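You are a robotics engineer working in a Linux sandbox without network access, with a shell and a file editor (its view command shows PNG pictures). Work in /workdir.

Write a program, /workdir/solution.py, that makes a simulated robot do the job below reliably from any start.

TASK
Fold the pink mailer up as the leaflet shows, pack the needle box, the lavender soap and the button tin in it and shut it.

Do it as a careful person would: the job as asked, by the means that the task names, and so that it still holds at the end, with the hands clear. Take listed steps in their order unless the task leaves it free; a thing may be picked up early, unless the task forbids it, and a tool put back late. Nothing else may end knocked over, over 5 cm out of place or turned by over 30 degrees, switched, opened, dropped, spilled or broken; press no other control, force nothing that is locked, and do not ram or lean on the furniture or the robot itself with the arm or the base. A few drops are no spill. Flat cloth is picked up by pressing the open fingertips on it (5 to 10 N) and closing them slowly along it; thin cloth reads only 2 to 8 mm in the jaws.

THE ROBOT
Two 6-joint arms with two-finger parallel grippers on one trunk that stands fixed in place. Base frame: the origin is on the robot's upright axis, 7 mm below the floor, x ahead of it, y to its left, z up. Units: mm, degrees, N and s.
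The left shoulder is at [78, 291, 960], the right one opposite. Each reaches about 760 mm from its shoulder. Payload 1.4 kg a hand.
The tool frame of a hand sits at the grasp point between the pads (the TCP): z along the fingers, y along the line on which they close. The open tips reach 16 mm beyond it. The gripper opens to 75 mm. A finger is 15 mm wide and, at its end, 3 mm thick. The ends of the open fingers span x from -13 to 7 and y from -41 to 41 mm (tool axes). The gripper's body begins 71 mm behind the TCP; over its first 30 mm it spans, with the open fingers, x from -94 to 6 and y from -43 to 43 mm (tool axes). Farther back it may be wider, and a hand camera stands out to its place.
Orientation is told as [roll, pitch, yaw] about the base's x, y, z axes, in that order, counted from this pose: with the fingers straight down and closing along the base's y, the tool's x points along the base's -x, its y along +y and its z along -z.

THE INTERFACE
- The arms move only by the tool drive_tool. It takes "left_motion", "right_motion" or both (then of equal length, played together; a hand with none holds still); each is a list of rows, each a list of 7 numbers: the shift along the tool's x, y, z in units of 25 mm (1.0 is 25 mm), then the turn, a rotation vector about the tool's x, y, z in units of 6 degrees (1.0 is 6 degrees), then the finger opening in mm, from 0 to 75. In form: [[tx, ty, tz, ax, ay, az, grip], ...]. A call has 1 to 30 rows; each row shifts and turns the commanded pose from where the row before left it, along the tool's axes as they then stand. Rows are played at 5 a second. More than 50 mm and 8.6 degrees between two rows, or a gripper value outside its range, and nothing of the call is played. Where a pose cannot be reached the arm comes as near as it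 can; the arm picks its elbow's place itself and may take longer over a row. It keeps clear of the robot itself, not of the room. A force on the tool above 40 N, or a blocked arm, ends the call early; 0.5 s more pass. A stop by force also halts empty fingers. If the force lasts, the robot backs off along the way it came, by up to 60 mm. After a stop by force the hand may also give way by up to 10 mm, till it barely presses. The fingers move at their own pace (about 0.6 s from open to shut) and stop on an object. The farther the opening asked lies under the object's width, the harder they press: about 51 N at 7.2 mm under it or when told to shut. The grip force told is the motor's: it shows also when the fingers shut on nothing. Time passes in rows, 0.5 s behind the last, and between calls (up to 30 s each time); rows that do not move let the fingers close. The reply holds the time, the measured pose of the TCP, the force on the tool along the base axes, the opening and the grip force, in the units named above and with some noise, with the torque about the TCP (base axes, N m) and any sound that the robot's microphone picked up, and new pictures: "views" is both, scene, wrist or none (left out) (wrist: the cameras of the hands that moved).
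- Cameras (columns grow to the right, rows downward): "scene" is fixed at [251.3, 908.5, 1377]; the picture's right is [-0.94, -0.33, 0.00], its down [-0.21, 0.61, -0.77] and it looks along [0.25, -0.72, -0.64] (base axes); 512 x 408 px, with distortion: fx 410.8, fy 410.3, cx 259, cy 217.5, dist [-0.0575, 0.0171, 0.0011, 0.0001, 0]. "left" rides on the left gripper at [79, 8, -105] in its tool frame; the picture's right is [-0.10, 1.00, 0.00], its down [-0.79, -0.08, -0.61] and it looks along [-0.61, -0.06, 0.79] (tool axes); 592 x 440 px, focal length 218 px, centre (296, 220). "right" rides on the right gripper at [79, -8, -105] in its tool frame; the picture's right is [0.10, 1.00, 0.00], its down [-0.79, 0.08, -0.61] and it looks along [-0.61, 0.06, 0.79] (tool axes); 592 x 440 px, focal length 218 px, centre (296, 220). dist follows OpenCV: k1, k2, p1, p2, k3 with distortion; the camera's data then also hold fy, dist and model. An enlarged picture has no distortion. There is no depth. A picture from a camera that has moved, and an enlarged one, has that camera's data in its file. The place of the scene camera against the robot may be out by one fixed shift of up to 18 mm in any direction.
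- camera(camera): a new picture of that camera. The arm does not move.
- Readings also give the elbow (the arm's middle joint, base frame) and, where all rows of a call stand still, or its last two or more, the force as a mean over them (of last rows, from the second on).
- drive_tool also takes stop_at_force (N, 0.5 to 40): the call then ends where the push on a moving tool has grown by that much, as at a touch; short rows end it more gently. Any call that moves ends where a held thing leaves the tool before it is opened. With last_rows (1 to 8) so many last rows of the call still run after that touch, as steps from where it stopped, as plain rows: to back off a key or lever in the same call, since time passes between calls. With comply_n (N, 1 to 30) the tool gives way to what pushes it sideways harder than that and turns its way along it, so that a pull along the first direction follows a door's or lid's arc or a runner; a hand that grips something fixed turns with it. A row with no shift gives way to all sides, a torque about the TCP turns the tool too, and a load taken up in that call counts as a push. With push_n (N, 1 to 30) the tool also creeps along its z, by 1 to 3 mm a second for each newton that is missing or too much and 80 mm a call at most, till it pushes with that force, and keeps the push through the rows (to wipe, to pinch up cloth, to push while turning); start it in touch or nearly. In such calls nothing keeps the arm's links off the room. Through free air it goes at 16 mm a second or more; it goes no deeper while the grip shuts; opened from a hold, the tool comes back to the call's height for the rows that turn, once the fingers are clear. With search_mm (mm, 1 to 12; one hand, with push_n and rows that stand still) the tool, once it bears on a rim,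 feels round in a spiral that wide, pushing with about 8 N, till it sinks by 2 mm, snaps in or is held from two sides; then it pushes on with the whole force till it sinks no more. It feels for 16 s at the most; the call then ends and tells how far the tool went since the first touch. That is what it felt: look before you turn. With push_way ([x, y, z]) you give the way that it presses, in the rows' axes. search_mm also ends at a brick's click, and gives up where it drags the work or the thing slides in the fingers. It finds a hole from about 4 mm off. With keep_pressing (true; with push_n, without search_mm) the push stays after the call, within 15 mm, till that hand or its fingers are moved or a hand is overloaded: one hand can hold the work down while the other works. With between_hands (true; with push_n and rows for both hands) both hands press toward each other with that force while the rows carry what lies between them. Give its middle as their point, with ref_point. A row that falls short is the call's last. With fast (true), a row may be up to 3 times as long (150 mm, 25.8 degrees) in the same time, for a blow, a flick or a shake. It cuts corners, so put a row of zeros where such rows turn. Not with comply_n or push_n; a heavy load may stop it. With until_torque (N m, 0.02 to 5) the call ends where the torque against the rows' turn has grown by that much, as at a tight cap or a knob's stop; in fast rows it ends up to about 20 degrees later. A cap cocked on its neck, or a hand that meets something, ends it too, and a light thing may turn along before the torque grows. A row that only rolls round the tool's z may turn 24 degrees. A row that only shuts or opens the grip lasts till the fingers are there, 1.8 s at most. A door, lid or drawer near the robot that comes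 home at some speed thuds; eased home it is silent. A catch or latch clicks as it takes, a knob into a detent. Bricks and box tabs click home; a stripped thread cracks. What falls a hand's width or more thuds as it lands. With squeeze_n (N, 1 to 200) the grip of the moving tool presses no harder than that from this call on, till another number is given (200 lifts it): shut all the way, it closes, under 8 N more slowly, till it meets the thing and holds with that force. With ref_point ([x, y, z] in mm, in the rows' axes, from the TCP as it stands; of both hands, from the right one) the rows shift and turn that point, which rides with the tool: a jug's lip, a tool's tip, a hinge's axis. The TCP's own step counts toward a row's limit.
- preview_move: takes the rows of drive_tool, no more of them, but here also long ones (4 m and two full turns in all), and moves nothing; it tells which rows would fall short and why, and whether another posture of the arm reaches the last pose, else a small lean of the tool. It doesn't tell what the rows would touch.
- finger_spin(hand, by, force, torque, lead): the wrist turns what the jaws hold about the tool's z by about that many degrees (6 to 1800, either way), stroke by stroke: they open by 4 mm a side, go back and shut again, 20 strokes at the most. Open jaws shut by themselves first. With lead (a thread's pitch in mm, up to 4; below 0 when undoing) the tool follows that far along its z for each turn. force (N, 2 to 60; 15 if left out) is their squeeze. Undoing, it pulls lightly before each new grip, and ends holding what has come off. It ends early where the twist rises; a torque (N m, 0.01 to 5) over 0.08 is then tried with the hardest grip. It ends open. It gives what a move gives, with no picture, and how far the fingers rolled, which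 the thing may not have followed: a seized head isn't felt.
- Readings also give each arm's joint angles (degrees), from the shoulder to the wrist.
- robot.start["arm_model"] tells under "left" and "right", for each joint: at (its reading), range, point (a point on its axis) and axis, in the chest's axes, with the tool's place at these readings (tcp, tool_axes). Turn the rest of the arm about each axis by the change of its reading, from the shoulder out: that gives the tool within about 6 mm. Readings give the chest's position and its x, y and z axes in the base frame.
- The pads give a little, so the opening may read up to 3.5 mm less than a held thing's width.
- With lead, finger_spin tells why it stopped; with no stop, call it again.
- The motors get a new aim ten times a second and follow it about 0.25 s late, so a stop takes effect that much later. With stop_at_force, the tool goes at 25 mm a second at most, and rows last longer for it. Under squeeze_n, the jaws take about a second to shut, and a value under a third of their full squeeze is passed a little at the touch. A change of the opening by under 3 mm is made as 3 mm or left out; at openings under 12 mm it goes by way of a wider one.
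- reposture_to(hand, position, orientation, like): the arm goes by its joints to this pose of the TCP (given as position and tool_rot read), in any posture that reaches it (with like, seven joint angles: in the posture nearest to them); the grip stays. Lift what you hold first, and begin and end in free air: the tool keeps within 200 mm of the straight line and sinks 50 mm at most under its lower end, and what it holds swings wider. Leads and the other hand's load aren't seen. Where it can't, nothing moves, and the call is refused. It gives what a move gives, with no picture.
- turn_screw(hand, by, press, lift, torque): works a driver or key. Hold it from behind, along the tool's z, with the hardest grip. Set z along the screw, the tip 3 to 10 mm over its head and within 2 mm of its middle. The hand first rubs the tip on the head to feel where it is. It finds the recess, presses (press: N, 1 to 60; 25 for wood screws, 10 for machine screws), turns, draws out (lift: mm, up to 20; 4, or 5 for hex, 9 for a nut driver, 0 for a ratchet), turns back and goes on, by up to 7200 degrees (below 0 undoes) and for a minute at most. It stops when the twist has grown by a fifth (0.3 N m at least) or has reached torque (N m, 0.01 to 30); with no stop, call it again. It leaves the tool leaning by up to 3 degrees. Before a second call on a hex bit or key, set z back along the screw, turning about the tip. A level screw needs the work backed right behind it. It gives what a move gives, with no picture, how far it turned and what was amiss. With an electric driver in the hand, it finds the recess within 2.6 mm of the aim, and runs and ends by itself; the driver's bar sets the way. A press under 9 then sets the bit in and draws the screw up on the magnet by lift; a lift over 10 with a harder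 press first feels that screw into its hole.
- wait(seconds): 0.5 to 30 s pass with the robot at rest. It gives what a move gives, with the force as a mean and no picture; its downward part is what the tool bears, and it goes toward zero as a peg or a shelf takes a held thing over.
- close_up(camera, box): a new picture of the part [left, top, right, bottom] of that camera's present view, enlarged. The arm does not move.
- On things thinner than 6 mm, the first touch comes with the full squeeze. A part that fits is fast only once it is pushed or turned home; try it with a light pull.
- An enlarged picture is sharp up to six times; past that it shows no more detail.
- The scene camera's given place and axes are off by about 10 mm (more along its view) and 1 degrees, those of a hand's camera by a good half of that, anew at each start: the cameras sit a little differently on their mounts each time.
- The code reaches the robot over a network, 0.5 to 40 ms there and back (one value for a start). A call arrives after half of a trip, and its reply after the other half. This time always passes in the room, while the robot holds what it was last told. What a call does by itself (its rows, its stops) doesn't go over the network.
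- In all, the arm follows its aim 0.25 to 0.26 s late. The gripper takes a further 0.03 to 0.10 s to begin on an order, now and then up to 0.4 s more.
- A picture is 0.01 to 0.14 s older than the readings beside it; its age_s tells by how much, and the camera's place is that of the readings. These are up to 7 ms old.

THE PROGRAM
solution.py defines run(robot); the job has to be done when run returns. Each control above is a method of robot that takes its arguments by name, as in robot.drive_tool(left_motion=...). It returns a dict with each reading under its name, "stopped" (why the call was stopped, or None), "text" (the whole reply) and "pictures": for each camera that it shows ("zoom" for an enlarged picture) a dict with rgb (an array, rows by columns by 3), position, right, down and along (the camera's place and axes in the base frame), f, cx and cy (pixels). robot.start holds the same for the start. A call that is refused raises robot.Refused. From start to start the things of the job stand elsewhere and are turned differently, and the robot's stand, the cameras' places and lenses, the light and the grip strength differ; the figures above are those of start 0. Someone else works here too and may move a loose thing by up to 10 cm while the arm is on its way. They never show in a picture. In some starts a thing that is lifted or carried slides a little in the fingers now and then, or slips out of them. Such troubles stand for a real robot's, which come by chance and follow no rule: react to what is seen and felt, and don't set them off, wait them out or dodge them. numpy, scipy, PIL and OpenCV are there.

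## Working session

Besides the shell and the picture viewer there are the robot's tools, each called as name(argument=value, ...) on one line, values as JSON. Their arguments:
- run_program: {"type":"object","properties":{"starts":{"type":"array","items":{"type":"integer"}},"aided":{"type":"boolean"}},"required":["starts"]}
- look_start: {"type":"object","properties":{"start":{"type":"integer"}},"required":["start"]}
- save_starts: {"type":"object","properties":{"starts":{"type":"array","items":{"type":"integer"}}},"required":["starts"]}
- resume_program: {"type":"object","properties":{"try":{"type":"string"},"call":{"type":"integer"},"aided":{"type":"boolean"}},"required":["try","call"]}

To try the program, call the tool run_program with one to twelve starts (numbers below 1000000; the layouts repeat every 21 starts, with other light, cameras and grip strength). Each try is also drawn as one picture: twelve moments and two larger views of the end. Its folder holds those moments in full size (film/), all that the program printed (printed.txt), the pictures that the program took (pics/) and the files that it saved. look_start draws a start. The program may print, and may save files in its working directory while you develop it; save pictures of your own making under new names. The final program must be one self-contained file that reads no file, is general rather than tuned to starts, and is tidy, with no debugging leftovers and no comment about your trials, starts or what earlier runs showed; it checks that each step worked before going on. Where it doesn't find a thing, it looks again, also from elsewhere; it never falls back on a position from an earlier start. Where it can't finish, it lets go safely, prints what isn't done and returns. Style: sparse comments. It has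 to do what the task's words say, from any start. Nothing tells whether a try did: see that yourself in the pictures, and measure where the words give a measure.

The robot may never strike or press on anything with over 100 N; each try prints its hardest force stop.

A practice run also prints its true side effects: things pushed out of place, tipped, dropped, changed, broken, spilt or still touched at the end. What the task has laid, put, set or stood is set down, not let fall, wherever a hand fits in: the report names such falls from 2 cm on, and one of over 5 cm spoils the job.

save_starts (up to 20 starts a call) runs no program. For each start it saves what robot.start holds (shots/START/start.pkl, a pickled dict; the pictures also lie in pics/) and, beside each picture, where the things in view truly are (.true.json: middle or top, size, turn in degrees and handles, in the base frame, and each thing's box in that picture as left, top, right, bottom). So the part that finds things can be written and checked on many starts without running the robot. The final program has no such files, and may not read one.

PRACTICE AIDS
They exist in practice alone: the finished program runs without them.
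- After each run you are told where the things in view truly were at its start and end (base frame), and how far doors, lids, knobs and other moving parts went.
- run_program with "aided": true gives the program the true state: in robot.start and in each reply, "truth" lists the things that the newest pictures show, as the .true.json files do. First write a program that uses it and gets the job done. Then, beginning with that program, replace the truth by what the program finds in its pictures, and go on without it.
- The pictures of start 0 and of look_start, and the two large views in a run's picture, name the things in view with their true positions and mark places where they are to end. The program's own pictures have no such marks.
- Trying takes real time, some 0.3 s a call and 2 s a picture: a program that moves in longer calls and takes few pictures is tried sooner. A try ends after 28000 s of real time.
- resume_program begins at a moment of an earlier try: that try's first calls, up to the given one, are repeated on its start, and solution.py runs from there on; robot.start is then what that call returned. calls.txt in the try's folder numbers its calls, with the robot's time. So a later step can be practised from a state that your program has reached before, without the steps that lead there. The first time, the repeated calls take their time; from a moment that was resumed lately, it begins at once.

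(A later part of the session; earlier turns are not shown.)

```bash
cd /workdir && for r in 116 118 120 123 125; do echo -n "$r: "; for d in runs/${r}_start*; do echo -n "${d##*start}:"; ./lg.sh $r ${d##*start} | grep ">> start_front" | sed 's/.*plan/plan/; s/~.*//' | awk '{m="-"; for(i=1;i<=NF;i++) if($i~/^front=/) m=substr($i,7); printf "%s,",m}'; echo -n " "; done; echo; done; sed -n 74,84p src/55_strokes.py; cat > exp/cur.py <<'EOT'
@logged
def run(robot):
    H=resume(robot,'125_start100/117');Hands.quiet=0
    verbose()
    print('table',H.table.height,H.mailer.centre,fmt(H.mailer))
    H.start_front()
EOT
./build.sh exp/cur.py
```

```text
116: 0:18, 1:19, 10:18, 11:9,13, 12:16, 14:7, 16:18, 20:18, 3:18, 6:17, 7:9,13, 9:19, 
118: 21:17, 23:16, 25:12, 26:12, 28:14, 29:18, 34:17, 35:18, 36:16, 38:18, 39:15, 40:18, 
120: 22:18, 24:18, 27:14, 30:19, 31:16, 32:8,12, 33:10,17, 37:19, 41:18, 49:16, 56:6, 57:16, 
123: 44:14, 45:18, 47:19, 52:19, 58:-,10,12, 62:18, 63:18, 69:17, 70:16, 77:6, 78:16, 81:18, 
125: 100:-,-,-,9,13, 102:10,16, 104:18, 84:18, 86:10,14, 87:18, 90:16, 91:16, 93:18, 94:17, 98:15, 99:10,17, 

def prying(shapes, edge, force):
    """A stroke that presses against the edge of a flat panel and so lifts it."""
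    lifting = [beside(shape, edge, 0, -1, push=-force * rim(shape, edge)[1], touch=[edge[0]]) for shape in shapes[1:]]
    return [beside(shapes[0], edge, 14, 22), beside(shapes[0], edge, 8), *lifting, beside(shapes[-1], edge, 15, 0, push=0 * Z)]


def nudging(shapes, edge):
    """A stroke that pushes the flat blank by an edge through some poses."""
    pushing = [beside(shape, edge, 0, push=-3 * Z - 2 * shape.way(*edge[2]), touch=NAMES, steady=10) for shape in shapes]
    return [beside(shapes[0], edge, 18, 22), beside(shapes[0], edge, 14), *pushing,
```

resume_program(try="125_start100", call=117, aided=true)

```text
start 100: the program ran to its end; ended at 346 s after 29 calls; force stops 0; side effects: none; picture: runs/126_start100/film.png
truly, at the start (base frame, mm): pink mailer middle [457.0, 249.0, 733.0], turned 156.0 degrees; needle box middle [520.0, -233.0, 748.0], turned 21.0 degrees; pink mailer inside top [455.0, 245.0, 735.0], turned 156.0 degrees; lavender soap middle [492.0, -142.0, 748.0], turned 12.0 degrees; button tin middle [547.0, -324.0, 748.0], turned 17.0 degrees; pink mailer right lid wing middle [277.0, 128.0, 733.0], turned to 0.0 degrees (shut 90.0, open 0.0); pink mailer right back ear middle [310.0, 215.0, 733.0], turned to 0.0 degrees (shut 90.0, open 0.0); pink mailer lid middle [381.0, 81.0, 733.0], turned to -0.0 degrees (shut 90.0, open 0.0); pink mailer back wall middle [419.0, 164.0, 733.0], turned to -0.0 degrees (shut 90.0, open 0.0); pink mailer tuck flap middle [346.0, 1.0, 733.0], turned to -0.0 degrees (shut 90.0, open 0.0); pink mailer right outer wall middle [334.0, 304.0, 733.0], turned to -0.0 degrees (shut 90.0, open 0.0); pink mailer right wall top middle [297.0, 321.0, 733.0], turned to 0.0 degrees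 (shut 90.0, open 0.0); pink mailer right inner wall middle [261.0, 337.0, 733.0], turned to 0.0 degrees (shut 90.0, open 0.0); pink mailer left lid wing middle [486.0, 35.0, 733.0], turned to 0.0 degrees (shut 90.0, open 0.0); pink mailer left back ear middle [529.0, 116.0, 733.0], turned to 0.0 degrees (shut 90.0, open 0.0); pink mailer right front ear middle [385.0, 382.0, 733.0], turned to -0.0 degrees (shut 90.0, open 0.0)
truly, at the end (base frame, mm): pink mailer middle [407.0, 148.0, 734.0], turned -175.0 degrees; needle box middle [520.0, -233.0, 748.0], turned 21.0 degrees; pink mailer inside top [407.0, 144.0, 736.0], turned -175.0 degrees; lavender soap middle [492.0, -142.0, 748.0], turned 12.0 degrees; button tin middle [547.0, -324.0, 748.0], turned 17.0 degrees; pink mailer lid middle [423.0, -35.0, 745.0], turned to 13.0 degrees (shut 90.0, open 0.0); pink mailer tuck flap middle [431.0, -120.0, 764.0], turned to 0.6 degrees (shut 90.0, open 0.0); pink mailer right lid wing middle [309.0, -45.0, 745.0], turned to 0.3 degrees (shut 90.0, open 0.0); pink mailer back wall middle [415.0, 55.0, 734.0], turned to -1.3 degrees (shut 90.0, open 0.0); pink mailer front wall middle [398.0, 240.0, 734.0], turned to 0.5 degrees (shut 90.0, open 0.0); pink mailer right back ear middle [295.0, 46.0, 734.0], turned to -0.1 degrees (shut 90.0, open 0.0); pink mailer right front ear middle [279.0, 228.0, 734.0], turned to 0.0 degrees (shut 90.0, open 0.0); pink mailer left lid wing middle [537.0, -24.0, 745.0], turned to -0.1 degrees (shut 90.0, open 0.0); pink mailer left front ear middle [518.0, 250.0, 734.0], turned to 0.0 degrees (shut 90.0, open 0.0); pink mailer left back ear middle [534.0, 67.0, 734.0], turned to -0.1 degrees (shut 90.0, open 0.0); pink mailer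 right outer wall middle [272.0, 135.0, 734.0], turned to 0.2 degrees (shut 90.0, open 0.0)
truly, parts that move: pink mailer right lid wing turns from 90 (shut) to 0 (open) degrees: 0 at the start, 0 to 0.6 on the way, 0.3 at the end; pink mailer right back ear turns from 90 (shut) to 0 (open) degrees: 0 at the start, -0.1 to 0 on the way, -0.1 at the end; pink mailer lid turns from 90 (shut) to 0 (open) degrees: -0 at the start, -0 to 41.9 on the way, 13 at the end; pink mailer back wall turns from 90 (shut) to 0 (open) degrees: -0 at the start, -1.4 to 10.4 on the way, -1.3 at the end; pink mailer tuck flap turns from 90 (shut) to 0 (open) degrees: -0 at the start, -0 to 8.5 on the way, 0.6 at the end; pink mailer right outer wall turns from 90 (shut) to 0 (open) degrees: -0 at the start, -0 to 0.2 on the way, 0.2 at the end; pink mailer right wall top turns from 90 (shut) to 0 (open) degrees: 0 at the start, -0.1 to 0 on the way, -0.1 at the end; pink mailer right inner wall turns from 90 (shut) to 0 (open) degrees: 0 at the start, -0.1 to 0 on the way, -0.1 at the end
== 146 [407, 148, 734] y-175 t1 
DONE
```

```bash
cd /workdir && cut -c1-160 runs/126_start100/log.txt; grep -A1 "bias" runs/125_start100/log.txt | cut -c1-200; ls runs/126_start100/pics | head -40; cat mont.py | head -20
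```

```text
table 733.58202769571 [403.4 143.8 735. ] [403.4 143.8 735. ] y-175.4 lid=14 fe-=-1 be-=-1 w-=-1
plan 9 right       [  30.  -108.     1.4] z [ 0.  0. -1.] x [1.  0.3 0. ] [ -6.  35. 115.  30.   0. -26.] -1
      [109.7 258.7   3.9] z [-0.2 -0.5 -0.9] x [-0.7  0.7 -0.2] [  31.   19.  154.  -17.   19. -105.] -1
      [ 99.  228.3   3.9] z [-0.2 -0.5 -0.9] x [-0.9  0.5 -0.1] [  35.   23.  151.  -18.   17. -115.] -1
      [ 95.3 221.7  12.8] z [-0.2 -0.3 -0.9] x [-0.9  0.5 -0. ] [  41.   21.  142.   -1.    8. -112.] -1
      [ 97.1 217.8  76.9] z [-0.1 -0.1 -1. ] x [-0.9  0.5  0. ] [  46.   14.  127.   29.    1. -108.] -1
      [ 95.7 188.9 137.3] z [-0.2  0.  -1. ] x [-0.9  0.5  0.2] [  54.   14.  112.   47.   -8. -101.] -1
      [ 91.7 135.2 186.2] z [-0.3  0.  -0.9] x [-0.9  0.3  0.3] [  62.   15.  104.   50.  -17. -109.] -1
      [ 89.9  80.8 222.6] z [-0.3  0.  -0.9] x [-0.9  0.3  0.3] [  66.   24.   82.   64.  -18. -105.] -1
125 .hold l 31,-110,-0 e 1,-2,-2 F -1,0,17  [406, 148, 734] y-175 lid=12
127 g1.00 r 96,232,2 e -3,3,-2 F 3,3,4  
129 g1.73 r 96,232,10 e 1,11,-3 F 1,3,-2  lid=16
131 g0.96 r 94,211,82 e -3,-7,6 F 0,1,-4  [406, 148, 740] y-175 t7 front=7 back=6 lid=29
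133 g0.61 r 95,185,139 e -1,-4,2 F 3,4,-1  [406, 150, 748] y-175 t14 front=14 back=10 lid=31
135 g0.30 r 92,127,190 e 0,-8,4 F 2,4,-0  [406, 148, 734] y-175 t1 front=0 back=-1 lid=12
137 g0.30 r 87,75,226 e -3,-5,3 F 2,6,-1  
139 g0.30 r 89,79,225 e -1,-2,2 F 2,6,-2  
== 146 [407, 148, 734] y-175 t1 
DONE
   bias [-6.7 -1.8  0.6] -0.8 [450.3 247.2 733.6] y-204.8  things [ 0.8 -6.2 -5. ] 1 [ 0.4 -6.5 -3. ] -0 [ 1.9 -7.1 -3.1] -46
== state 33 call 33
--
   bias [-3.6 -2.5  1. ] -0.7 [428.4 212.5 735. ] y-194.7  things [-2.1 -5.6 -5.8] -0 [ 1.5 -5.4  1.8] 1 [-4.5 -4.8 -1.1] -16
== state 91 call 91
146_zoom.json
146_zoom.png
155_left.json
155_left.png
158_scene.json
158_scene.png
160_scene.json
160_scene.png
162_scene.json
162_scene.png
164_scene.json
164_scene.png
166_scene.json
166_scene.png
168_scene.json
168_scene.png
170_scene.json
170_scene.png
176_left.json
176_left.png
177_right.json
177_right.png
178_zoom.json
178_zoom.png
import sys
from PIL import Image
def mont(files,out,cols=3,scale=1.0):
    ims=[Image.open(f).convert('RGB') for f in files]
    w=max(i.width for i in ims);h=max(i.height for i in ims)
    rows=(len(ims)+cols-1)//cols
    W=Image.new('RGB',(w*cols,h*rows))
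    for k,i in enumerate(ims): W.paste(i,(w*(k%cols),h*(k//cols)))
    if scale!=1: W=W.resize((int(W.width*scale),int(W.height*scale)),Image.LANCZOS)
    W.save(out)
if __name__=='__main__':
    mont(sys.argv[4:],sys.argv[1],int(sys.argv[2]),float(sys.argv[3]))
```

```bash
cd /workdir && python3 - <<'E'
exec(open('exp/ed.py').read())
sub('src/70_job.py',"""            shapes = [mailer] + [mailer.tipped(angle).folded({'front': angle, 'back': 8}) for angle in angles(0, 55)]
""","""            bowed = mailer.folded({'back': 10, 'lid': mailer['lid'] + 16})
            shapes = [mailer] + [bowed.tipped(angle).folded({'front': angle}) for angle in angles(0, 54)]
""")
E
./mk.sh 125_start100/117 'verbose();H.start_front()'
```

```text
(no output)
```

resume_program(try="125_start100", call=117, aided=true)

```text
start 100: the program ran to its end; ended at 340 s after 28 calls; force stops 0; side effects: none; picture: runs/127_start100/film.png
truly, at the start (base frame, mm): pink mailer middle [457.0, 249.0, 733.0], turned 156.0 degrees; needle box middle [520.0, -233.0, 748.0], turned 21.0 degrees; pink mailer inside top [455.0, 245.0, 735.0], turned 156.0 degrees; lavender soap middle [492.0, -142.0, 748.0], turned 12.0 degrees; button tin middle [547.0, -324.0, 748.0], turned 17.0 degrees; pink mailer right lid wing middle [277.0, 128.0, 733.0], turned to 0.0 degrees (shut 90.0, open 0.0); pink mailer right back ear middle [310.0, 215.0, 733.0], turned to 0.0 degrees (shut 90.0, open 0.0); pink mailer lid middle [381.0, 81.0, 733.0], turned to -0.0 degrees (shut 90.0, open 0.0); pink mailer back wall middle [419.0, 164.0, 733.0], turned to -0.0 degrees (shut 90.0, open 0.0); pink mailer tuck flap middle [346.0, 1.0, 733.0], turned to -0.0 degrees (shut 90.0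, open 0.0); pink mailer right outer wall middle [334.0, 304.0, 733.0], turned to -0.0 degrees (shut 90.0, open 0.0); pink mailer right wall top middle [297.0, 321.0, 733.0], turned to 0.0 degrees (shut 90.0, open 0.0); pink mailer right inner wall middle [261.0, 337.0, 733.0], turned to 0.0 degrees (shut 90.0, open 0.0); pink mailer left lid wing middle [486.0, 35.0, 733.0], turned to 0.0 degrees (shut 90.0, open 0.0); pink mailer left back ear middle [529.0, 116.0, 733.0], turned to 0.0 degrees (shut 90.0, open 0.0); pink mailer right front ear middle [385.0, 382.0, 733.0], turned to -0.0 degrees (shut 90.0, open 0.0)
truly, at the end (base frame, mm): pink mailer middle [407.0, 149.0, 734.0], turned -174.0 degrees; needle box middle [520.0, -233.0, 748.0], turned 21.0 degrees; pink mailer inside top [408.0, 145.0, 735.0], turned -174.0 degrees; lavender soap middle [492.0, -142.0, 748.0], turned 12.0 degrees; button tin middle [547.0, -324.0, 748.0], turned 17.0 degrees; pink mailer lid middle [425.0, -32.0, 752.0], turned to 19.8 degrees (shut 90.0, open 0.0); pink mailer tuck flap middle [433.0, -114.0, 782.0], turned to 0.8 degrees (shut 90.0, open 0.0); pink mailer right lid wing middle [311.0, -42.0, 752.0], turned to 1.3 degrees (shut 90.0, open 0.0); pink mailer front wall middle [398.0, 240.0, 742.0], turned to 14.3 degrees (shut 90.0, open 0.0); pink mailer back wall middle [416.0, 56.0, 734.0], turned to -0.4 degrees (shut 90.0, open 0.0); pink mailer right back ear middle [296.0, 46.0, 734.0], turned to 0.0 degrees (shut 90.0, open 0.0); pink mailer right front ear middle [279.0, 227.0, 742.0], turned to 0.0 degrees (shut 90.0, open 0.0); pink mailer left lid wing middle [538.0, -20.0, 752.0], turned to -0.0 degrees (shut 90.0, open 0.0); pink mailer left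 front ear middle [518.0, 250.0, 742.0], turned to 0.0 degrees (shut 90.0, open 0.0); pink mailer left back ear middle [536.0, 69.0, 734.0], turned to 0.0 degrees (shut 90.0, open 0.0); pink mailer right outer wall middle [273.0, 136.0, 734.0], turned to 0.4 degrees (shut 90.0, open 0.0)
truly, parts that move: pink mailer right lid wing turns from 90 (shut) to 0 (open) degrees: 0 at the start, -4.6 to 2.8 on the way, 1.3 at the end; pink mailer right back ear turns from 90 (shut) to 0 (open) degrees: 0 at the start, 0 to 0 on the way, 0 at the end; pink mailer lid turns from 90 (shut) to 0 (open) degrees: -0 at the start, -0 to 46.4 on the way, 19.8 at the end; pink mailer back wall turns from 90 (shut) to 0 (open) degrees: -0 at the start, -0.6 to 13.9 on the way, -0.4 at the end; pink mailer tuck flap turns from 90 (shut) to 0 (open) degrees: -0 at the start, -0 to 0.8 on the way, 0.8 at the end; pink mailer right outer wall turns from 90 (shut) to 0 (open) degrees: -0 at the start, -0 to 1.2 on the way, 0.4 at the end; pink mailer right wall top turns from 90 (shut) to 0 (open) degrees: 0 at the start, 0 to 0 on the way, -0 at the end; pink mailer right inner wall turns from 90 (shut) to 0 (open) degrees: 0 at the start, -5.4 to 0.2 on the way, 0.2 at the end
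== 145 [407, 149, 734] y-174 front=14 back=-0 lid=20
DONE
```

```bash
cd /workdir && cut -c1-160 runs/127_start100/log.txt; ./mk.sh 125_start86/110 'verbose();H.start_front()'
```

```text
plan 8 right       [  30.  -108.     1.4] z [ 0.  0. -1.] x [1.  0.3 0. ] [ -6.  35. 115.  30.   0. -26.] -1
      [103.6 241.3   3.8] z [-0.4 -0.4 -0.9] x [ 0.3 -0.9  0.2] [ 22.  26. 153. -27.  13.  96.] -1
      [ 97.  222.6   3.9] z [-0.5 -0.2 -0.9] x [ 0.3 -1.   0.1] [ 34.  25. 153. -27.  -3. 104.] -1
      [ 92.  203.7  44.2] z [-0.5  0.  -0.9] x [ 0.2 -1.  -0.1] [ 45.  15. 143.  -2. -19. 111.] -1
      [ 90.1 179.6 101.9] z [-0.6 -0.2 -0.8] x [ 0.5 -0.9 -0.1] [ 44.   3. 147.  -8. -14.  95.] -1
      [ 88.9 142.2 153.7] z [-0.6 -0.2 -0.8] x [ 0.5 -0.9 -0.1] [ 50.  -0. 135.   8. -17. 100.] -1
      [ 88.4  94.7 195.4] z [-0.6 -0.2 -0.8] x [ 0.6 -0.7 -0.3] [ 56.   5. 117.  23. -21.  90.] -1
      [ 88.4  41.  225. ] z [-0.6 -0.2 -0.8] x [ 0.6 -0.7 -0.3] [ 61.  13. 101.  33. -24.  94.] -1
124 .hold l 31,-110,-0 e 1,-2,-2 F -2,0,18  [406, 148, 734] y-175 lid=14
126 g1.00 r 103,232,-0 e 6,9,-4 F 4,6,3  w+=-5
128 g2.00 r 100,223,35 e 8,20,-9 F 1,6,-3  [406, 149, 734] y-175 lid=33 w+=-2
130 g2.00 r 93,179,102 e 3,-0,-0 F 0,1,0  [406, 149, 738] y-175 t5 front=5 back=11 lid=46 w+=3
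132 g1.58 r 89,138,159 e -0,-4,5 F 1,2,-3  [406, 152, 752] y-175 t19 front=19 back=13
134 g1.22 r 86,92,202 e -2,-3,7 F 2,5,0  [405, 158, 766] y-175 t34 front=34 lid=44
136 g1.13 r 86,40,230 e -3,-1,5 F 2,7,-1  [405, 167, 776] y-175 t48 front=47 i+=-5
138 g1.18 r 86,41,229 e -3,0,4 F 1,6,-0  
== 145 [407, 149, 734] y-174 front=14 back=-0 lid=20
DONE
```

resume_program(try="125_start86", call=110, aided=true)

```text
start 86: the program ran to its end; ended at 338 s after 27 calls; force stops 0; side effects: none; picture: runs/128_start86/film.png
truly, at the start (base frame, mm): pink mailer middle [360.0, 378.0, 744.0], turned -66.0 degrees; needle box middle [606.0, 18.0, 759.0], turned -10.0 degrees; pink mailer inside top [364.0, 379.0, 746.0], turned -66.0 degrees; lavender soap middle [628.0, 110.0, 759.0], turned -19.0 degrees; button tin middle [583.0, -74.0, 759.0], turned -14.0 degrees; pink mailer front wall middle [276.0, 339.0, 744.0], turned to 0.0 degrees (shut 90.0, open 0.0); pink mailer right front ear middle [326.0, 230.0, 744.0], turned to -0.0 degrees (shut 90.0, open 0.0); pink mailer left front ear middle [227.0, 449.0, 744.0], turned to -0.0 degrees (shut 90.0, open 0.0); pink mailer right outer wall middle [416.0, 255.0, 744.0], turned to -0.0 degrees (shut 90.0, open 0.0); pink mailer right wall top middle [432.0, 218.0, 744.0], turned to 0.0 degrees (shut 90.0, open 0.0); pink mailer left outer wall middle [305.0, 501.0, 744.0], turned to -0.0 degrees (shut 90.0, open 0.0); pink mailer back wall middle [445.0, 416.0, 744.0], turned to -0.0 degrees (shut 90.0, open 0.0); pink mailer right inner wall middle [448.0, 183.0, 744.0], turned to 0.0 degrees (shut 90.0, open 0.0); pink mailer right back ear middle [493.0, 306.0, 744.0], turned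 to 0.0 degrees (shut 90.0, open 0.0); pink mailer left wall top middle [288.0, 537.0, 744.0], turned to 0.0 degrees (shut 90.0, open 0.0); pink mailer left back ear middle [394.0, 525.0, 744.0], turned to 0.0 degrees (shut 90.0, open 0.0)
truly, at the end (base frame, mm): pink mailer middle [348.0, 250.0, 745.0], turned -48.0 degrees; needle box middle [606.0, 18.0, 759.0], turned -10.0 degrees; pink mailer inside top [351.0, 253.0, 746.0], turned -48.0 degrees; lavender soap middle [628.0, 110.0, 759.0], turned -19.0 degrees; button tin middle [583.0, -74.0, 759.0], turned -14.0 degrees; pink mailer right front ear middle [362.0, 100.0, 754.0], turned to 0.0 degrees (shut 90.0, open 0.0); pink mailer front wall middle [281.0, 189.0, 754.0], turned to 15.5 degrees (shut 90.0, open 0.0); pink mailer left outer wall middle [258.0, 350.0, 745.0], turned to 0.0 degrees (shut 90.0, open 0.0); pink mailer left back ear middle [336.0, 401.0, 745.0], turned to 0.0 degrees (shut 90.0, open 0.0); pink mailer left wall top middle [231.0, 380.0, 745.0], turned to -0.0 degrees (shut 90.0, open 0.0); pink mailer right outer wall middle [439.0, 150.0, 745.0], turned to 0.0 degrees (shut 90.0, open 0.0); pink mailer left inner wall middle [205.0, 409.0, 745.0], turned to -0.0 degrees (shut 90.0, open 0.0); pink mailer left lid wing middle [406.0, 456.0, 762.0], turned to 1.3 degrees (shut 90.0, open 0.0); pink mailer left front ear middle [201.0, 279.0, 754.0], turned to 0.0 degrees (shut 90.0, open 0.0); pink mailer right wall top middle [466.0, 120.0, 745.0], turned to -0.0 degrees (shut 90.0, open 0.0); pink mailer back wall middle [418.0, 313.0, 744.0], turned to 0.0 degrees (shut 90.0, open 0.0)
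truly, parts that move: pink mailer front wall turns from 90 (shut) to 0 (open) degrees: 0 at the start, 0 to 53.4 on the way, 15.5 at the end; pink mailer right front ear turns from 90 (shut) to 0 (open) degrees: -0 at the start, -0 to -0 on the way, 0 at the end; pink mailer left front ear turns from 90 (shut) to 0 (open) degrees: -0 at the start, -0 to -0 on the way, 0 at the end; pink mailer right outer wall turns from 90 (shut) to 0 (open) degrees: -0 at the start, -0 to 0.1 on the way, 0 at the end; pink mailer right wall top turns from 90 (shut) to 0 (open) degrees: 0 at the start, 0 to 0 on the way, -0 at the end; pink mailer left outer wall turns from 90 (shut) to 0 (open) degrees: -0 at the start, -0 to -0 on the way, 0 at the end; pink mailer back wall turns from 90 (shut) to 0 (open) degrees: -0 at the start, -0 to 15.5 on the way, 0 at the end; pink mailer right inner wall turns from 90 (shut) to 0 (open) degrees: 0 at the start, 0 to 0 on the way, 0 at the end
== 137 [348, 250, 745] y-48 front=16 back=0
DONE
```

```bash
cd /workdir && cut -c1-160 runs/128_start86/log.txt
```

```text
plan 4 left       [  30.  -108.     1.4] z [-0.1  0.1 -1. ] x [ 0.7 -0.7 -0.2] [ 64.  67.  49.  55.   4. -24.] -1
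      [-104.4  242.8    3.9] z [ 0.6 -0.2 -0.8] x [-0.3 -1.   0. ] [ 40.  73.  48.  71. -38.  16.] -1
      [-96.9 221.8   3.9] z [ 0.6 -0.2 -0.8] x [-0.3 -1.   0. ] [ 39.  67.  61.  63. -39.  15.] -1
      [-90.5 197.5  43.3] z [ 0.6 -0.2 -0.8] x [-0.3 -1.   0. ] [ 38.  56.  73.  62. -39.  14.] -1
      [-90.4 181.2 100.1] z [ 0.6 -0.2 -0.8] x [-0.3 -1.   0. ] [ 38.  47.  76.  67. -39.  13.] -1
      [-89.1 144.1 152.5] z [ 0.6 -0.2 -0.8] x [-0.3 -1.   0. ] [ 37.  35.  84.  71. -39.  13.] -1
      [-88.5  95.9 195. ] z [ 0.6 -0.2 -0.8] x [-0.3 -1.   0. ] [ 37.  22.  94.  73. -39.  11.] -1
      [-88.5  43.1 225. ] z [ 0.6 -0.2 -0.8] x [-0.3 -1.   0. ] [ 35.   9. 103.  76. -39.  10.] -1
116 .hold r 32,-117,3 e 2,-9,2 F 1,-2,20  [347, 251, 745] y-47 lid=12
118 g1.00 l -100,228,7 e -3,7,3 F -2,7,-3 w0.4 
120 g1.96 l -95,214,47 e -5,17,3 F -3,9,-1  [348, 250, 745] y-47 back=5 lid=30 w-=5
122 g1.97 l -95,185,104 e -5,3,4 F -3,8,1  [347, 250, 754] y-47 t9 front=9 back=10 lid=35
124 g1.76 l -94,143,155 e -5,-1,2 F -5,9,0  [345, 248, 767] y-47 t18 front=14 back=14 lid=41
126 g1.67 l -91,95,197 e -3,-0,2 F -1,8,2 w0.4 [341, 244, 781] y-48 t33 front=28
128 g1.33 l -90,40,226 e -2,-3,1 F -2,4,0 w0.4 [331, 235, 792] y-48 t52 front=50 lid=34 w-=2
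130 g0.85 l -89,39,226 e -1,-4,1 F -1,5,2 w0.4 [331, 234, 791] y-47 t54 front=53 back=12 lid=32
== 137 [348, 250, 745] y-48 front=16 back=0
DONE
```

```bash
cd /workdir && sed -i 's/for angle in angles(0, 54)\]/for angle in angles(0, 57)]/' src/70_job.py; for r in 118 120 123 125; do for d in runs/${r}_start*; do echo -n "$(grep -o '>> [a-z_]*\( front\| back\)\?\( -\?1\| needle\| lavender\| button\)\?' $d/log.txt | sort | uniq -c | awk -v s=${d##*start} '$1>1&&$3!="fold_ear"{printf "%s:%s%s x%s; ",s,$3,$4,$1}')"; done; echo; done; ./lg.sh 125 94 | grep "fold_ear" | cut -c1-420; ./lg.sh 125 98 | cut -c1-150 | sed -n 1,8p
```

```text
21:packneedle x2; 23:packlavender x2; 25:start_side1 x2; 26:fold_wing-1 x2; 26:packneedle x2; 26:press_lid x4; 26:tuck_in x4; 28:fold_front x4; 34:packneedle x2; 36:packneedle x2; 36:press_lid x4; 38:packbutton x2; 38:packneedle x3; 39:packneedle x2; 39:start_side1 x2; 40:packbutton x2; 
22:packneedle x2; 24:fold_wing-1 x2; 27:packneedle x3; 27:press_lid x4; 32:start_front x2; 33:press_lid x4; 33:start_front x2; 33:start_wing1 x2; 49:packlavender x2; 56:packlavender x2; 56:start_lid x2; 
44:fold_front x2; 58:start_front x3; 63:roll_side1 x2; 69:fold_wing-1 x2; 69:roll_side1 x2; 70:packlavender x2; 77:fold_front x2; 81:start_side1 x2; 
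100:start_front x5; 102:start_front x2; 86:start_front x2; 91:packlavender x2; 91:packneedle x2; 93:start_lid x2; 99:start_front x2; 99:start_side1 x3; 
>> fold_ear front 1 plan 19 r == 350 [454, 82] y-125 front=84 fe+=54
>> fold_ear front 1 plan 15 r == 371 fe+=82
>> fold_ear back 1 plan 29 r == 391 [456, 81] y-125 be+=53
>> fold_ear back 1 B [440 95 -105] 17 3|S [440 95 -105] 1 l|== 401 [426, 100] y-104 front=82|plan 19 l TROUBLE row 2 (row 2: the arm would meet the robot's body; short by 15.0 mm and 3.0 degrees)|== 414 [410, 79] y-108 back=67
>> fold_ear back 1 B [470 35 -65] 13 6|S [470 80 -80] 1 l|== 424 [455, 86] y-79 front=81|S [470 35 -65] 1 l|== 434 [456, 39] y-65 front=78|plan 14 r == 454 [454, 36] y-66 back=72 be+=81
>> fold_ear front -1 plan 13 l == 475 front=84 fe-=81
>> fold_ear back -1 B [440 95 -90] 18 1|S [455 95 -85] 1 l|== 485 [436, 97] y-84 front=81|plan 18 l == 507 [435, 98] y-83 be-=81
--- runs/125_start98
 calibrate 0.49 0.83|bias [-12.1 6.3 -0.7] -0.3 [318.9 332.3 739.3] y-72.3 things [4.4 0.1 -2.9] 0 [8.3 -0.4 -4.3] 0 [3.1 -0.2 2.3] -52|B [395 230 -20
>> start_lid plan 18 l == 119 lid=13
>> start_front plan 2 l == 137 [394, 223] y-18 t4 front=15 back=4 lid=16 ~ front=22(15)
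>> fold_front plan 5 r == 159 [394, 224] y-18 t4 front=85 fe-=-17 fe+=-17 ~ front=90(85) fe-=-23(-17)
>> stand_lid B [395 185 -20] 22 3|S [395 185 -20] 1 l|== 169 [415, 184] y-20 t4 ~ front=92(84) back=-1(4) fe-=-24(-17)|B None 28 29|plan 34 l == 192 [
>> fold_back B [395 260 -120] 18 1|S [365 350 -70] 1 l|== 204 [389, 346] y-70 front=82|S [365 335 -100] 1 l|== 214 [386, 330] y-100 front=80|S [395 27
>> fold_ear front 1 plan 27 l == 265 front=85 fe+=82
```

```bash
cd /workdir && ./build.sh exp/full.py && OMP_NUM_THREADS=1 python3 exp/sv3.py 125_start98/119 125_start98/137 125_start98/169 2>&1 | tail -3; ./lg.sh 125 98 | sed -n 2p | cut -c100-900
```

```text
[8.3 -0.4 -4.3] 0 [3.1 -0.2 2.3] -52|B [395 230 -20] 20 1|S [327 379 -44] 22 l|== 43 [356, 378] y-47 |S [362 236 -17] 18 l|== 55 [392, 224] y-18 |plan 19 l calibrate 0.69 0.87|bias [-18.9 4.7 -1.5] 0.7 [373.1 228.7 738.5] y-17.3 things [3 1.3 -0.1] 0 [6.1 0.4 -2.3] -3 [2.4 1.4 4 ] 67
```

View /workdir/v/a.png

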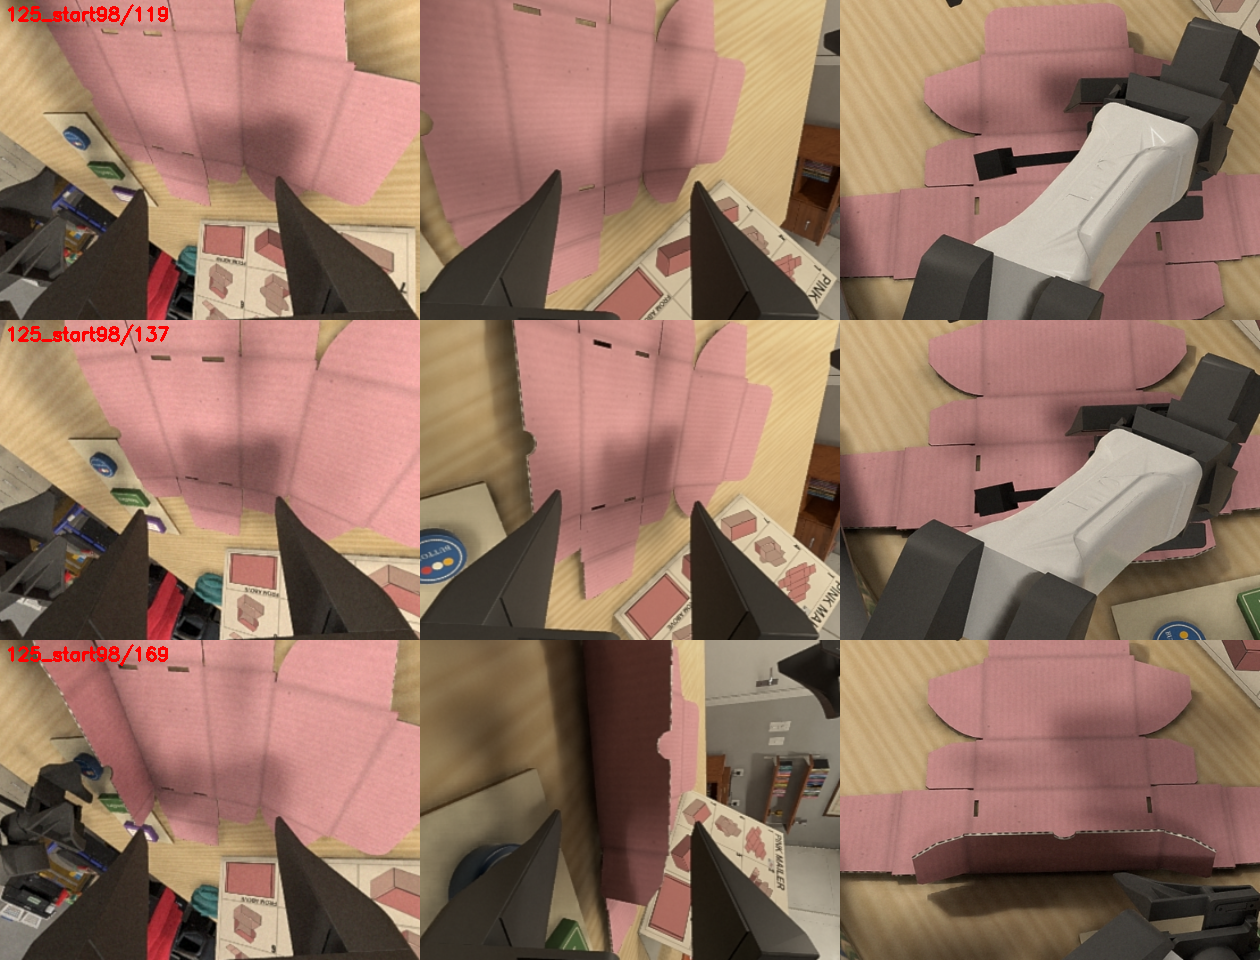

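```bash
cd /workdir && python3 - <<'E'
import json,glob
f=sorted(glob.glob('shots/0/pics/*scene*.true.json'))[0]
d=json.load(open(f))
L=d if isinstance(d,list) else next(v for v in d.values() if isinstance(v,list))
for t in L:
    if t['name'] in('pink mailer inside','pink mailer','needle box','button tin','lavender soap'): print(t)
E
```

```text
{'name': 'pink mailer', 'centre': [424.0, 273.0, 748.0], 'size': [196.0, 113.0, 3.0], 'yaw': -23.0, 'tilt': 0, 'foot_top_z': [747.0, 750.0], 'box': [237, 204, 337, 271]}
{'name': 'needle box', 'centre': [448.0, -164.0, 763.0], 'size': [85.0, 45.0, 16.0], 'yaw': -107.0, 'tilt': 0, 'foot_top_z': [755.0, 771.0], 'box': [309, 128, 337, 147]}
{'name': 'pink mailer inside', 'top': [425.0, 276.0, 750.0], 'size': [152.0, 86.0], 'yaw': -23.0}
{'name': 'lavender soap', 'centre': [536.0, -198.0, 763.0], 'size': [75.0, 50.0, 17.0], 'yaw': -116.0, 'tilt': 0, 'foot_top_z': [755.0, 772.0], 'box': [284, 119, 312, 136]}
{'name': 'button tin', 'centre': [359.0, -130.0, 763.0], 'size': [51.0, 51.0, 17.0], 'yaw': -111.0, 'tilt': 0, 'foot_top_z': [755.0, 772.0], 'box': [341, 142, 359, 155]}
```

View /workdir/start0/pics/000_scene.png

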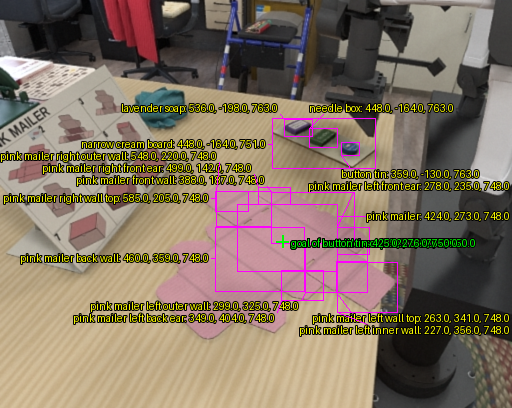

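```bash
cd /workdir && sed -i 's/if self.failures > 5:/if self.failures > 6:/' src/70_job.py && ./build.sh && cat exp/chk.py | head -30 && python3 - <<'E'
import ast,re,collections
s=open('solution.py').read();t=ast.parse(s)
words=collections.Counter(re.findall(r'[A-Za-z_]\w*',s))
for n in ast.walk(t):
    if isinstance(n,(ast.FunctionDef,ast.ClassDef)) and words[n.name]<2: print('unused def',n.name)
    if isinstance(n,ast.Attribute) and isinstance(n.ctx,ast.Store) and words[n.attr]<2: print('unused attr',n.attr)
    if isinstance(n,ast.FunctionDef):
        st={x.id for x in ast.walk(n) if isinstance(x,ast.Name) and isinstance(x.ctx,ast.Store)}|{a.arg for a in n.args.args}
        ld={x.id for x in ast.walk(n) if isinstance(x,ast.Name) and isinstance(x.ctx,ast.Load)}
        u=st-ld-{'_','self'}
        if u: print('unused local',n.name,u)
for n in t.body:
    if isinstance(n,ast.Assign):
        for x in ast.walk(n):
            if isinstance(x,ast.Name) and isinstance(x.ctx,ast.Store) and words[x.id]<2: print('unused global',x.id)
print(len(s.splitlines()),'lines; longest',max(map(len,s.splitlines())),'; >130:',sum(len(l)>130 for l in s.splitlines()))
E
grep -n "print(\|open(\|DEBUG\|truth\|#" solution.py | cut -c1-170
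```

```text
import runpy,dis,builtins,types,sys
g=runpy.run_path('/workdir/solution.py');assert 'run' in g
def walk(c):
    for i in dis.get_instructions(c):
        if i.opname=='LOAD_GLOBAL' and i.argval not in g and not hasattr(builtins,i.argval): print('UNDEFINED',i.argval,c.co_name)
    for k in c.co_consts:
        if isinstance(k,types.CodeType): walk(k)
walk(compile(open('/workdir/solution.py').read(),'s','exec'))
unused def wrap
unused def run
unused def __getitem__
unused def __setitem__
2343 lines; longest 147 ; >130: 10
86:# ---------------------------------------------------------------- kinematics
146:# ---------------------------------------------------------------- arms
317:# ---------------------------------------------------------------- the mailer's shape
411:        self.state = np.array(state, float)  # x, y, z, yaw, roll about the lower edge of the floor, the creases
544:    # The lid's wings and tuck come down along the walls: the things keep well off these, the tin on the other two.
548:# ---------------------------------------------------------------- seeing
573:        self.tones = np.dstack([red + blue - 2 * green, red - blue, red])  # pinkness, warmth, brightness
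790:# ---------------------------------------------------------------- following the mailer
880:# ---------------------------------------------------------------- the table and the things on it
1002:# ---------------------------------------------------------------- keeping clear
1034:BALL_GROUPS = [24, 48, 62, 66, 68, 74]  # finger, finger, palm, camera, wrist, forearm, upper arm
1239:# ---------------------------------------------------------------- getting to know the place
1318:# ---------------------------------------------------------------- strokes
1559:# ---------------------------------------------------------------- working with both hands
1562:EASY, HARD = 28, 60  # costs of plans
1892:# ---------------------------------------------------------------- the job
1895:SQUARE = vec(400, 20, -85)  # a pose in which most steps are in easy reach
2339:        print('The mailer is folded, packed and shut.')
2341:        print(f'Stopped: {trouble}. Not done:', ', '.join(job.undone()) if job else 'the whole job')
```

```bash
cd /workdir && cat src/50_survey.py; grep -n "^def follow" -A48 src/40_vision.py
```

```text
# ---------------------------------------------------------------- getting to know the place

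USUAL_TABLE = 742.0
EYE, GAZE = vec(81, 0, -121), vec(-0.4, 0, 0.92)
PARKED = {'left': vec(25, 5, 95, 70, 0, 0), 'right': vec(-25, 5, 95, 70, 0, 0)}


def by_joints(arm, q):
    """Waypoints from the arm's aim to a posture, straight in its joints."""
    start = solve(arm.side, *arm.aim)[0]
    count = int(abs((q - start) * [2, 2, 2, 1.2, 1.2, 1]).max() / 5.5) + 2
    return [dict(zip(('at', 'axes'), chain(arm.side, each)[:2]), step=40) for each in np.linspace(start, q, count)[1:]]


def lookouts(arm, target, count):
    """Postures, as unlike as can be, from which the hand's camera looks down on a target."""
    swing = np.clip(bearing(target - SHOULDER[arm.side]), -45, 45)
    q = np.random.default_rng(0).uniform([swing - 45, -10, 40, 0, -40, -95], [swing + 45, 60, 125, 82, 40, 95], (30000, 6))
    tip, axes, joints = chain(arm.side, q)
    eye, gaze = tip + axes @ EYE, axes @ GAZE
    safe = ((gaze[:, 2] < -0.6) & (abs(tip[:, 2] - target[2] - 215) < 85) & (eye[:, 2] - target[2] > 200)
            & (abs(np.stack([tip, eye])[..., 0] - 385) < 155).all(0) & (joints[4][0][:, 0] < 540)
            & (tip[:, 1] * np.sign(SHOULDER[arm.side][1]) > -120))
    miss = np.linalg.norm(eye + gaze * (target[2] - eye[:, 2:]) / gaze[:, 2:] - target, axis=1)[safe]
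    found = q[safe][np.argsort(np.maximum(miss, 90), kind='stable')[:120]]
    chosen = [found[0]]
    while len(chosen) < count:
        gaps = np.linalg.norm((found[:, None] - chosen) * [1.5, 1.5, 1, 1, 1, 0.5], axis=2)
        chosen.append(found[gaps.min(1).argmax()])
    return sorted(chosen, key=lambda each: each[5])


def tour(rig, arm, postures):
    """Take a picture from each of some postures, learning on the way how the joints lag."""
    views, ways, errors = [], [], []
    for q in postures:
        rig.move(arm, *by_joints(arm, q), dict(rows=2))
        ways.append(arm.way)
        errors.append(arm.joints_for(*arm.aim)[0] - arm.q)
        views.append(rig.view(arm))
    arm.lag += (np.array(ways) * errors).sum(0) / (len(ways) + 3)
    arm.sag += np.sum(errors, 0) / (len(ways) + 5)
    rig.move(arm, *by_joints(arm, PARKED[arm.side]))
    return views


def discover(rig):
    """Find the flat blank, from more places if need be."""
    views = [rig.view(), *map(rig.view, rig.arms)]
    rig.move_together({arm: by_joints(arm, PARKED[arm.side]) for arm in rig.arms})
    for arm in None, *rig.arms:
        views += tour(rig, arm, lookouts(arm, vec(420, arm.tip[1] / 2, USUAL_TABLE), 3)) if arm else [rig.view()]
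        blank, seen = find_blank(views, USUAL_TABLE)
        if seen > 0.55:
            return blank
    raise Trouble('the mailer is not to be seen')


def survey(rig, guess, things, count):
    """Calibrate both arms and all cameras on the flat blank; returns it and a chart of the table round it."""
    views = [rig.view()]
    for arm in rig.arms:
        views += tour(rig, arm, lookouts(arm, guess.at(0, 60, 0), count))
    blank = find_blank(views[1:], guess.centre[2])[0]
    postures = [arm.joints_for(*arm.aim)[0] for arm in rig.arms]
    error, seen = calibrate(rig, views, blank)
    print('   calibrate %.2f %.2f' % (error, seen))  # DEBUG
    for arm, q in zip(rig.arms, postures):
        arm.aim = chain(arm.side, q + arm.offsets)[:2]
    if error > 1.3 or seen < 0.6:
        raise Trouble('the pictures of the mailer do not agree')
    Table(views, blank, things)
    for x, y in np.median([thing.middle[:2] for thing in things], 0), (500, -100), (400, -400), (450, 450):
        arm = rig.left if y > 200 else rig.right
        views += tour(rig, arm, lookouts(arm, vec(x, y, blank.table), 3))
        table = Table(views, blank, things)
        if all([locate(thing, views[2 * count + 1:], 60) for thing in things]):
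            table.views = views  # DEBUG
            return blank, table
    raise Trouble('not all three things are to be seen')

312:def follow(views, shapes, worked):
313-    """Fit some likely states of the mailer to pictures, taken after work on some creases.
314-
315-    Returns the best fit and the share of its rims that is found.
316-    """
317-    fits = []
318-    for shape in shapes:
319-        spread = {crease: 7 if crease in worked else 3 if abs(shape[crease]) > 4 else 0.7 for crease in CREASES}
320-        spread.update({('top', side): 1 for side in (-1, 1)} | dict.fromkeys(shape.latched(), 0))
321-        shape = slid(views, shape)
322-        for doubted in [], worked, CREASES:
323-            found, missed = rims(views, shape)
324-            for crease in (crease for crease in doubted if spread[crease] and 'top' not in crease):
325-                if doubted is worked or missed[NAMES.index(crease)] > 2 + found[NAMES.index(crease)] / 2:
326-                    shape = swung(views, shape, crease, 30 if crease in worked else 80)
327-            shape = fitted(views, shape, list(spread.values()))
328-        shape = shape.folded(shape.latched())
329-        fits.append((agreement(views, shape) - 200 * bool(fits), shape, *map(sum, rims(views, shape))))
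330-    _, shape, found, missed = max(fits, key=lambda fit: fit[0])
331-    return shape, found / (found + missed + 10)
```

```bash
cd /workdir && grep -n "^def slid" -A16 src/40_vision.py; awk 'length>130{print FILENAME":"FNR": "$0}' src/*.py | grep -v DEBUG
```

```text
276:def slid(views, mailer):
277-    """The mailer in the nearby pose in which it covers the most pink."""
278-    for step in 40, 20, 10, 5:
279-        moves = np.array(list(itertools.product((0, -1, 1), repeat=3))) * [step, step, step / 3]
280-        while best := np.argmax([cover(views, mailer.moved(*mailer.pose + move)) - 30 * step * move.any() for move in moves]):
281-            mailer = mailer.moved(*mailer.pose + moves[best])
282-    return mailer
283-
284-
285-def swung(views, mailer, crease, doubt):
286-    """The mailer with one crease at the angle that agrees best with some pictures."""
287-    changes = [change for change in range(-180, 181, 5) if -60 < mailer[crease] + change < 135 or not change]
288-    shapes = [mailer.folded({crease: mailer[crease] + change}) for change in changes]
289-    return shapes[np.argmax([agreement(views, shape) - doubt * abs(change) ** 0.5 for shape, change in zip(shapes, changes)])]
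290-
291-
292-def fitted(views, mailer, spread):
src/40_vision.py:130:     ends = (EDGE_CUT & (CARD * scale * (sight * outward).sum(1) > depth))[use] | np.isinf(mailer.cast(view.eye, view.rays(beside)))
src/40_vision.py:301:         return np.concatenate([[], *[edge_errors(view, placements(*values[:size]), match) for view, match in zip(views, matches)]])
src/45_plan.py:140:             cost += point.get('toll', 0) + 3 / np.maximum(slack - 2, 0.1) + (q[:, 4] / 75) ** 8 + ('wary' in point) * beyond(-slack, -9, 2.5)
src/55_strokes.py:195:                 options=pinching(across), push=-4.5 * shape.way(0, cos(lid), sin(lid)), touch=['lid', 'tuck', 'front'], alone=True)
src/60_work.py:36:         free, *flanks = blank.distance(blank.at(*point) + [16 * outward, along - 3 * outward, -along - 3 * outward] @ blank.axes.T)
src/60_work.py:276:         arm, path = self.begin(self.plan(pokes + [leading(shapes, ('front', (u, -103), (0, -1))) for u in (0, -40, 40)], limit=90))
src/70_job.py:119:             spots = [(-side * u, w) for u, w in ((40, 0), (65, 0), (15, 0), (70, 30), (70, -30), (130, 0), (-150, 0), (-215, -10))]
src/70_job.py:145:             for point, (inward, down, rows) in zip(points[4:], ((0, 3, 1), (0, 6, 10), (0, 1, 1), (2, 0, 1), (6, 0, 12), (0, 0, 3))):
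src/70_job.py:183:             self.rig.move(arm, dict(push=arm.push / 2, rows=2), dict(grip=min(arm.width + 16, 75), rows=4), dict(push=0 * Z, rows=3),
src/70_job.py:405:                 yield self.raise_side if min(mailer['outer', side] + 8, mailer['top', side] + mailer['inner', side]) < 40 else self.roll_side, side
```

```bash
cd /workdir && sed -n 126,133p src/40_vision.py && sed -n 298,303p src/40_vision.py && sed -n 190,196p src/55_strokes.py && python3 - <<'E'
exec(open('exp/ed.py').read())
sub('src/10_base.py','''def wrap(angle):
    return (angle + 180) % 360 - 180


''','')
s=open('exp/dbg.py').read();open('exp/dbg.py','w').write(s.replace("def short(n):","def wrap(a): return (a+180)%360-180\ndef short(n):",1))
sub('src/40_vision.py','''    ends = (EDGE_CUT & (CARD * scale * (sight * outward).sum(1) > depth))[use] | np.isinf(mailer.cast(view.eye, view.rays(beside)))
''','''    ends = (EDGE_CUT & (CARD * scale * (sight * outward).sum(1) > depth))[use]
    ends |= np.isinf(mailer.cast(view.eye, view.rays(beside)))
''')
sub('src/40_vision.py','''        return np.concatenate([[], *[edge_errors(view, placements(*values[:size]), match) for view, match in zip(views, matches)]])
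''','''        return np.concatenate([[], *[edge_errors(view, placements(*values[:size]), match)
                                     for view, match in zip(views, matches)]])
''')
sub('src/45_plan.py',''' + (q[:, 4] / 75) ** 8 + ('wary' in point) * beyond(-slack, -9, 2.5)
''',''' + (q[:, 4] / 75) ** 8
            cost += ('wary' in point) * beyond(-slack, -9, 2.5)
''')
sub('src/55_strokes.py','''push=-4.5 * shape.way(0, cos(lid), sin(lid)), touch=['lid', 'tuck', 'front'], alone=True)''','''push=-4.5 * shape.way(0, cos(lid), sin(lid)),
                touch=['lid', 'tuck', 'front'], alone=True)''')
sub('src/60_work.py','''        free, *flanks = blank.distance(blank.at(*point) + [16 * outward, along - 3 * outward, -along - 3 * outward] @ blank.axes.T)
''','''        around = [16 * outward, along - 3 * outward, -along - 3 * outward]
        free, *flanks = blank.distance(blank.at(*point) + around @ blank.axes.T)
''')
sub('src/60_work.py','''        arm, path = self.begin(self.plan(pokes + [leading(shapes, ('front', (u, -103), (0, -1))) for u in (0, -40, 40)], limit=90))
''','''        leads = [leading(shapes, ('front', (u, -103), (0, -1))) for u in (0, -40, 40)]
        arm, path = self.begin(self.plan(pokes + leads, limit=90))
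''')
sub('src/70_job.py','''            spots = [(-side * u, w) for u, w in ((40, 0), (65, 0), (15, 0), (70, 30), (70, -30), (130, 0), (-150, 0), (-215, -10))]
''','''            spots = (40, 0), (65, 0), (15, 0), (70, 30), (70, -30), (130, 0), (-150, 0), (-215, -10)
''')
sub('src/70_job.py','''for stage in stages], pins(mailer, spots, 20)''','''for stage in stages], pins(mailer, spots * vec(-side, 1), 20)''')
sub('src/70_job.py','''            for point, (inward, down, rows) in zip(points[4:], ((0, 3, 1), (0, 6, 10), (0, 1, 1), (2, 0, 1), (6, 0, 12), (0, 0, 3))):
''','''            loads = (0, 3, 1), (0, 6, 10), (0, 1, 1), (2, 0, 1), (6, 0, 12), (0, 0, 3)
            for point, (inward, down, rows) in zip(points[4:], loads):
''')
sub('src/70_job.py','''dict(grip=min(arm.width + 16, 75), rows=4), dict(push=0 * Z, rows=3),
                          dict(at=vec(''','''dict(grip=min(arm.width + 16, 75), rows=4),
                          dict(push=0 * Z, rows=3), dict(at=vec(''')
sub('src/70_job.py','''            if sum(mailer[crease] for crease in side_panels(side)[:3]) < 15:
                yield self.start_side, side
            if not mailer.rolled(side):
                if mailer['top', side] + mailer['inner', side] > 95:
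                    yield self.open_side, side
                yield self.raise_side if min(mailer['outer', side] + 8, mailer['top', side] + mailer['inner', side]) < 40 else self.roll_side, side
''','''            outer, top, inner = (mailer[crease] for crease in side_panels(side)[:3])
            if outer + top + inner < 15:
                yield self.start_side, side
            if not mailer.rolled(side):
                if top + inner > 95:
                    yield self.open_side, side
                yield self.raise_side if outer < 32 or top + inner < 40 else self.roll_side, side
''')
E
./build.sh exp/full.py && OMP_NUM_THREADS=1 python3 exp/walk.py 14 7 16 9 && ./build.sh && python3 - <<'E'
import re
s=open('/workdir/solution.py').read()
print([(len(m[1])-1,m[2][-22:]) for m in re.finditer(r'(\n+)(# -----.*)',s)]); print(len(re.findall(r'\n{4,}',s)),repr(s[-60:]))
E
```

```text
    normal /= np.linalg.norm(normal, axis=1, keepdims=True) + 1e-9
    use = np.nonzero((depth > 30) & view.clear(pixels) & (EDGE_CUT | creased))[0]
    use = use[mailer.cast(view.eye, view.rays(pixels[use])) > depth[use] + (face * near)[use] @ view.axes[:, 2] - 1.5]
    beside = pixels[use] + normal[use] * np.maximum(4 * scale[use, None], 3)
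    ends = (EDGE_CUT & (CARD * scale * (sight * outward).sum(1) > depth))[use] | np.isinf(mailer.cast(view.eye, view.rays(beside)))
    return EDGE_PANEL[use], (EDGE_POINT + Z * near)[use], pixels[use], normal[use], scale[use], ends


            if (slip != slips[i]).any():
                slips[i] = slip
                views[i].place(slip)
        return np.concatenate([[], *[edge_errors(view, placements(*values[:size]), match) for view, match in zip(views, matches)]])

    values = prior = np.r_[mailer.state, np.zeros(slips.size)]

def lowering(shape, lid, tilt, grip):
    """A stroke's point with the rear fingertip on the lid and the other one out in front of the mailer."""
    shape, across = shape.folded({'lid': lid, 'tuck': 180 - lid}), shape.way(0, cos(tilt), sin(tilt))
    return dict(tucking(shape, lid, 180 - lid), at=shape.on('lid', 0, 190, -CARD / 2)[0] - across * grip / 2, grip=grip,
                options=pinching(across), push=-4.5 * shape.way(0, cos(lid), sin(lid)), touch=['lid', 'tuck', 'front'], alone=True)

7 1462s cpu 50 shifts 10
14 1631s cpu 85 shifts 18 fold_earb1=37
16 1364s cpu 53 shifts 7
9 1267s cpu 32 shifts 4
[(2, '----------- kinematics'), (2, '----------------- arms'), (2, "--- the mailer's shape"), (1, '--------------- seeing'), (2, '- following the mailer'), (1, 'e and the things on it'), (2, '-------- keeping clear'), (2, 'ting to know the place'), (1, '-------------- strokes'), (2, 'orking with both hands'), (1, '-------------- the job')]
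0 " job else 'the whole job')\n    if job:\n        job.finish()\n"
```

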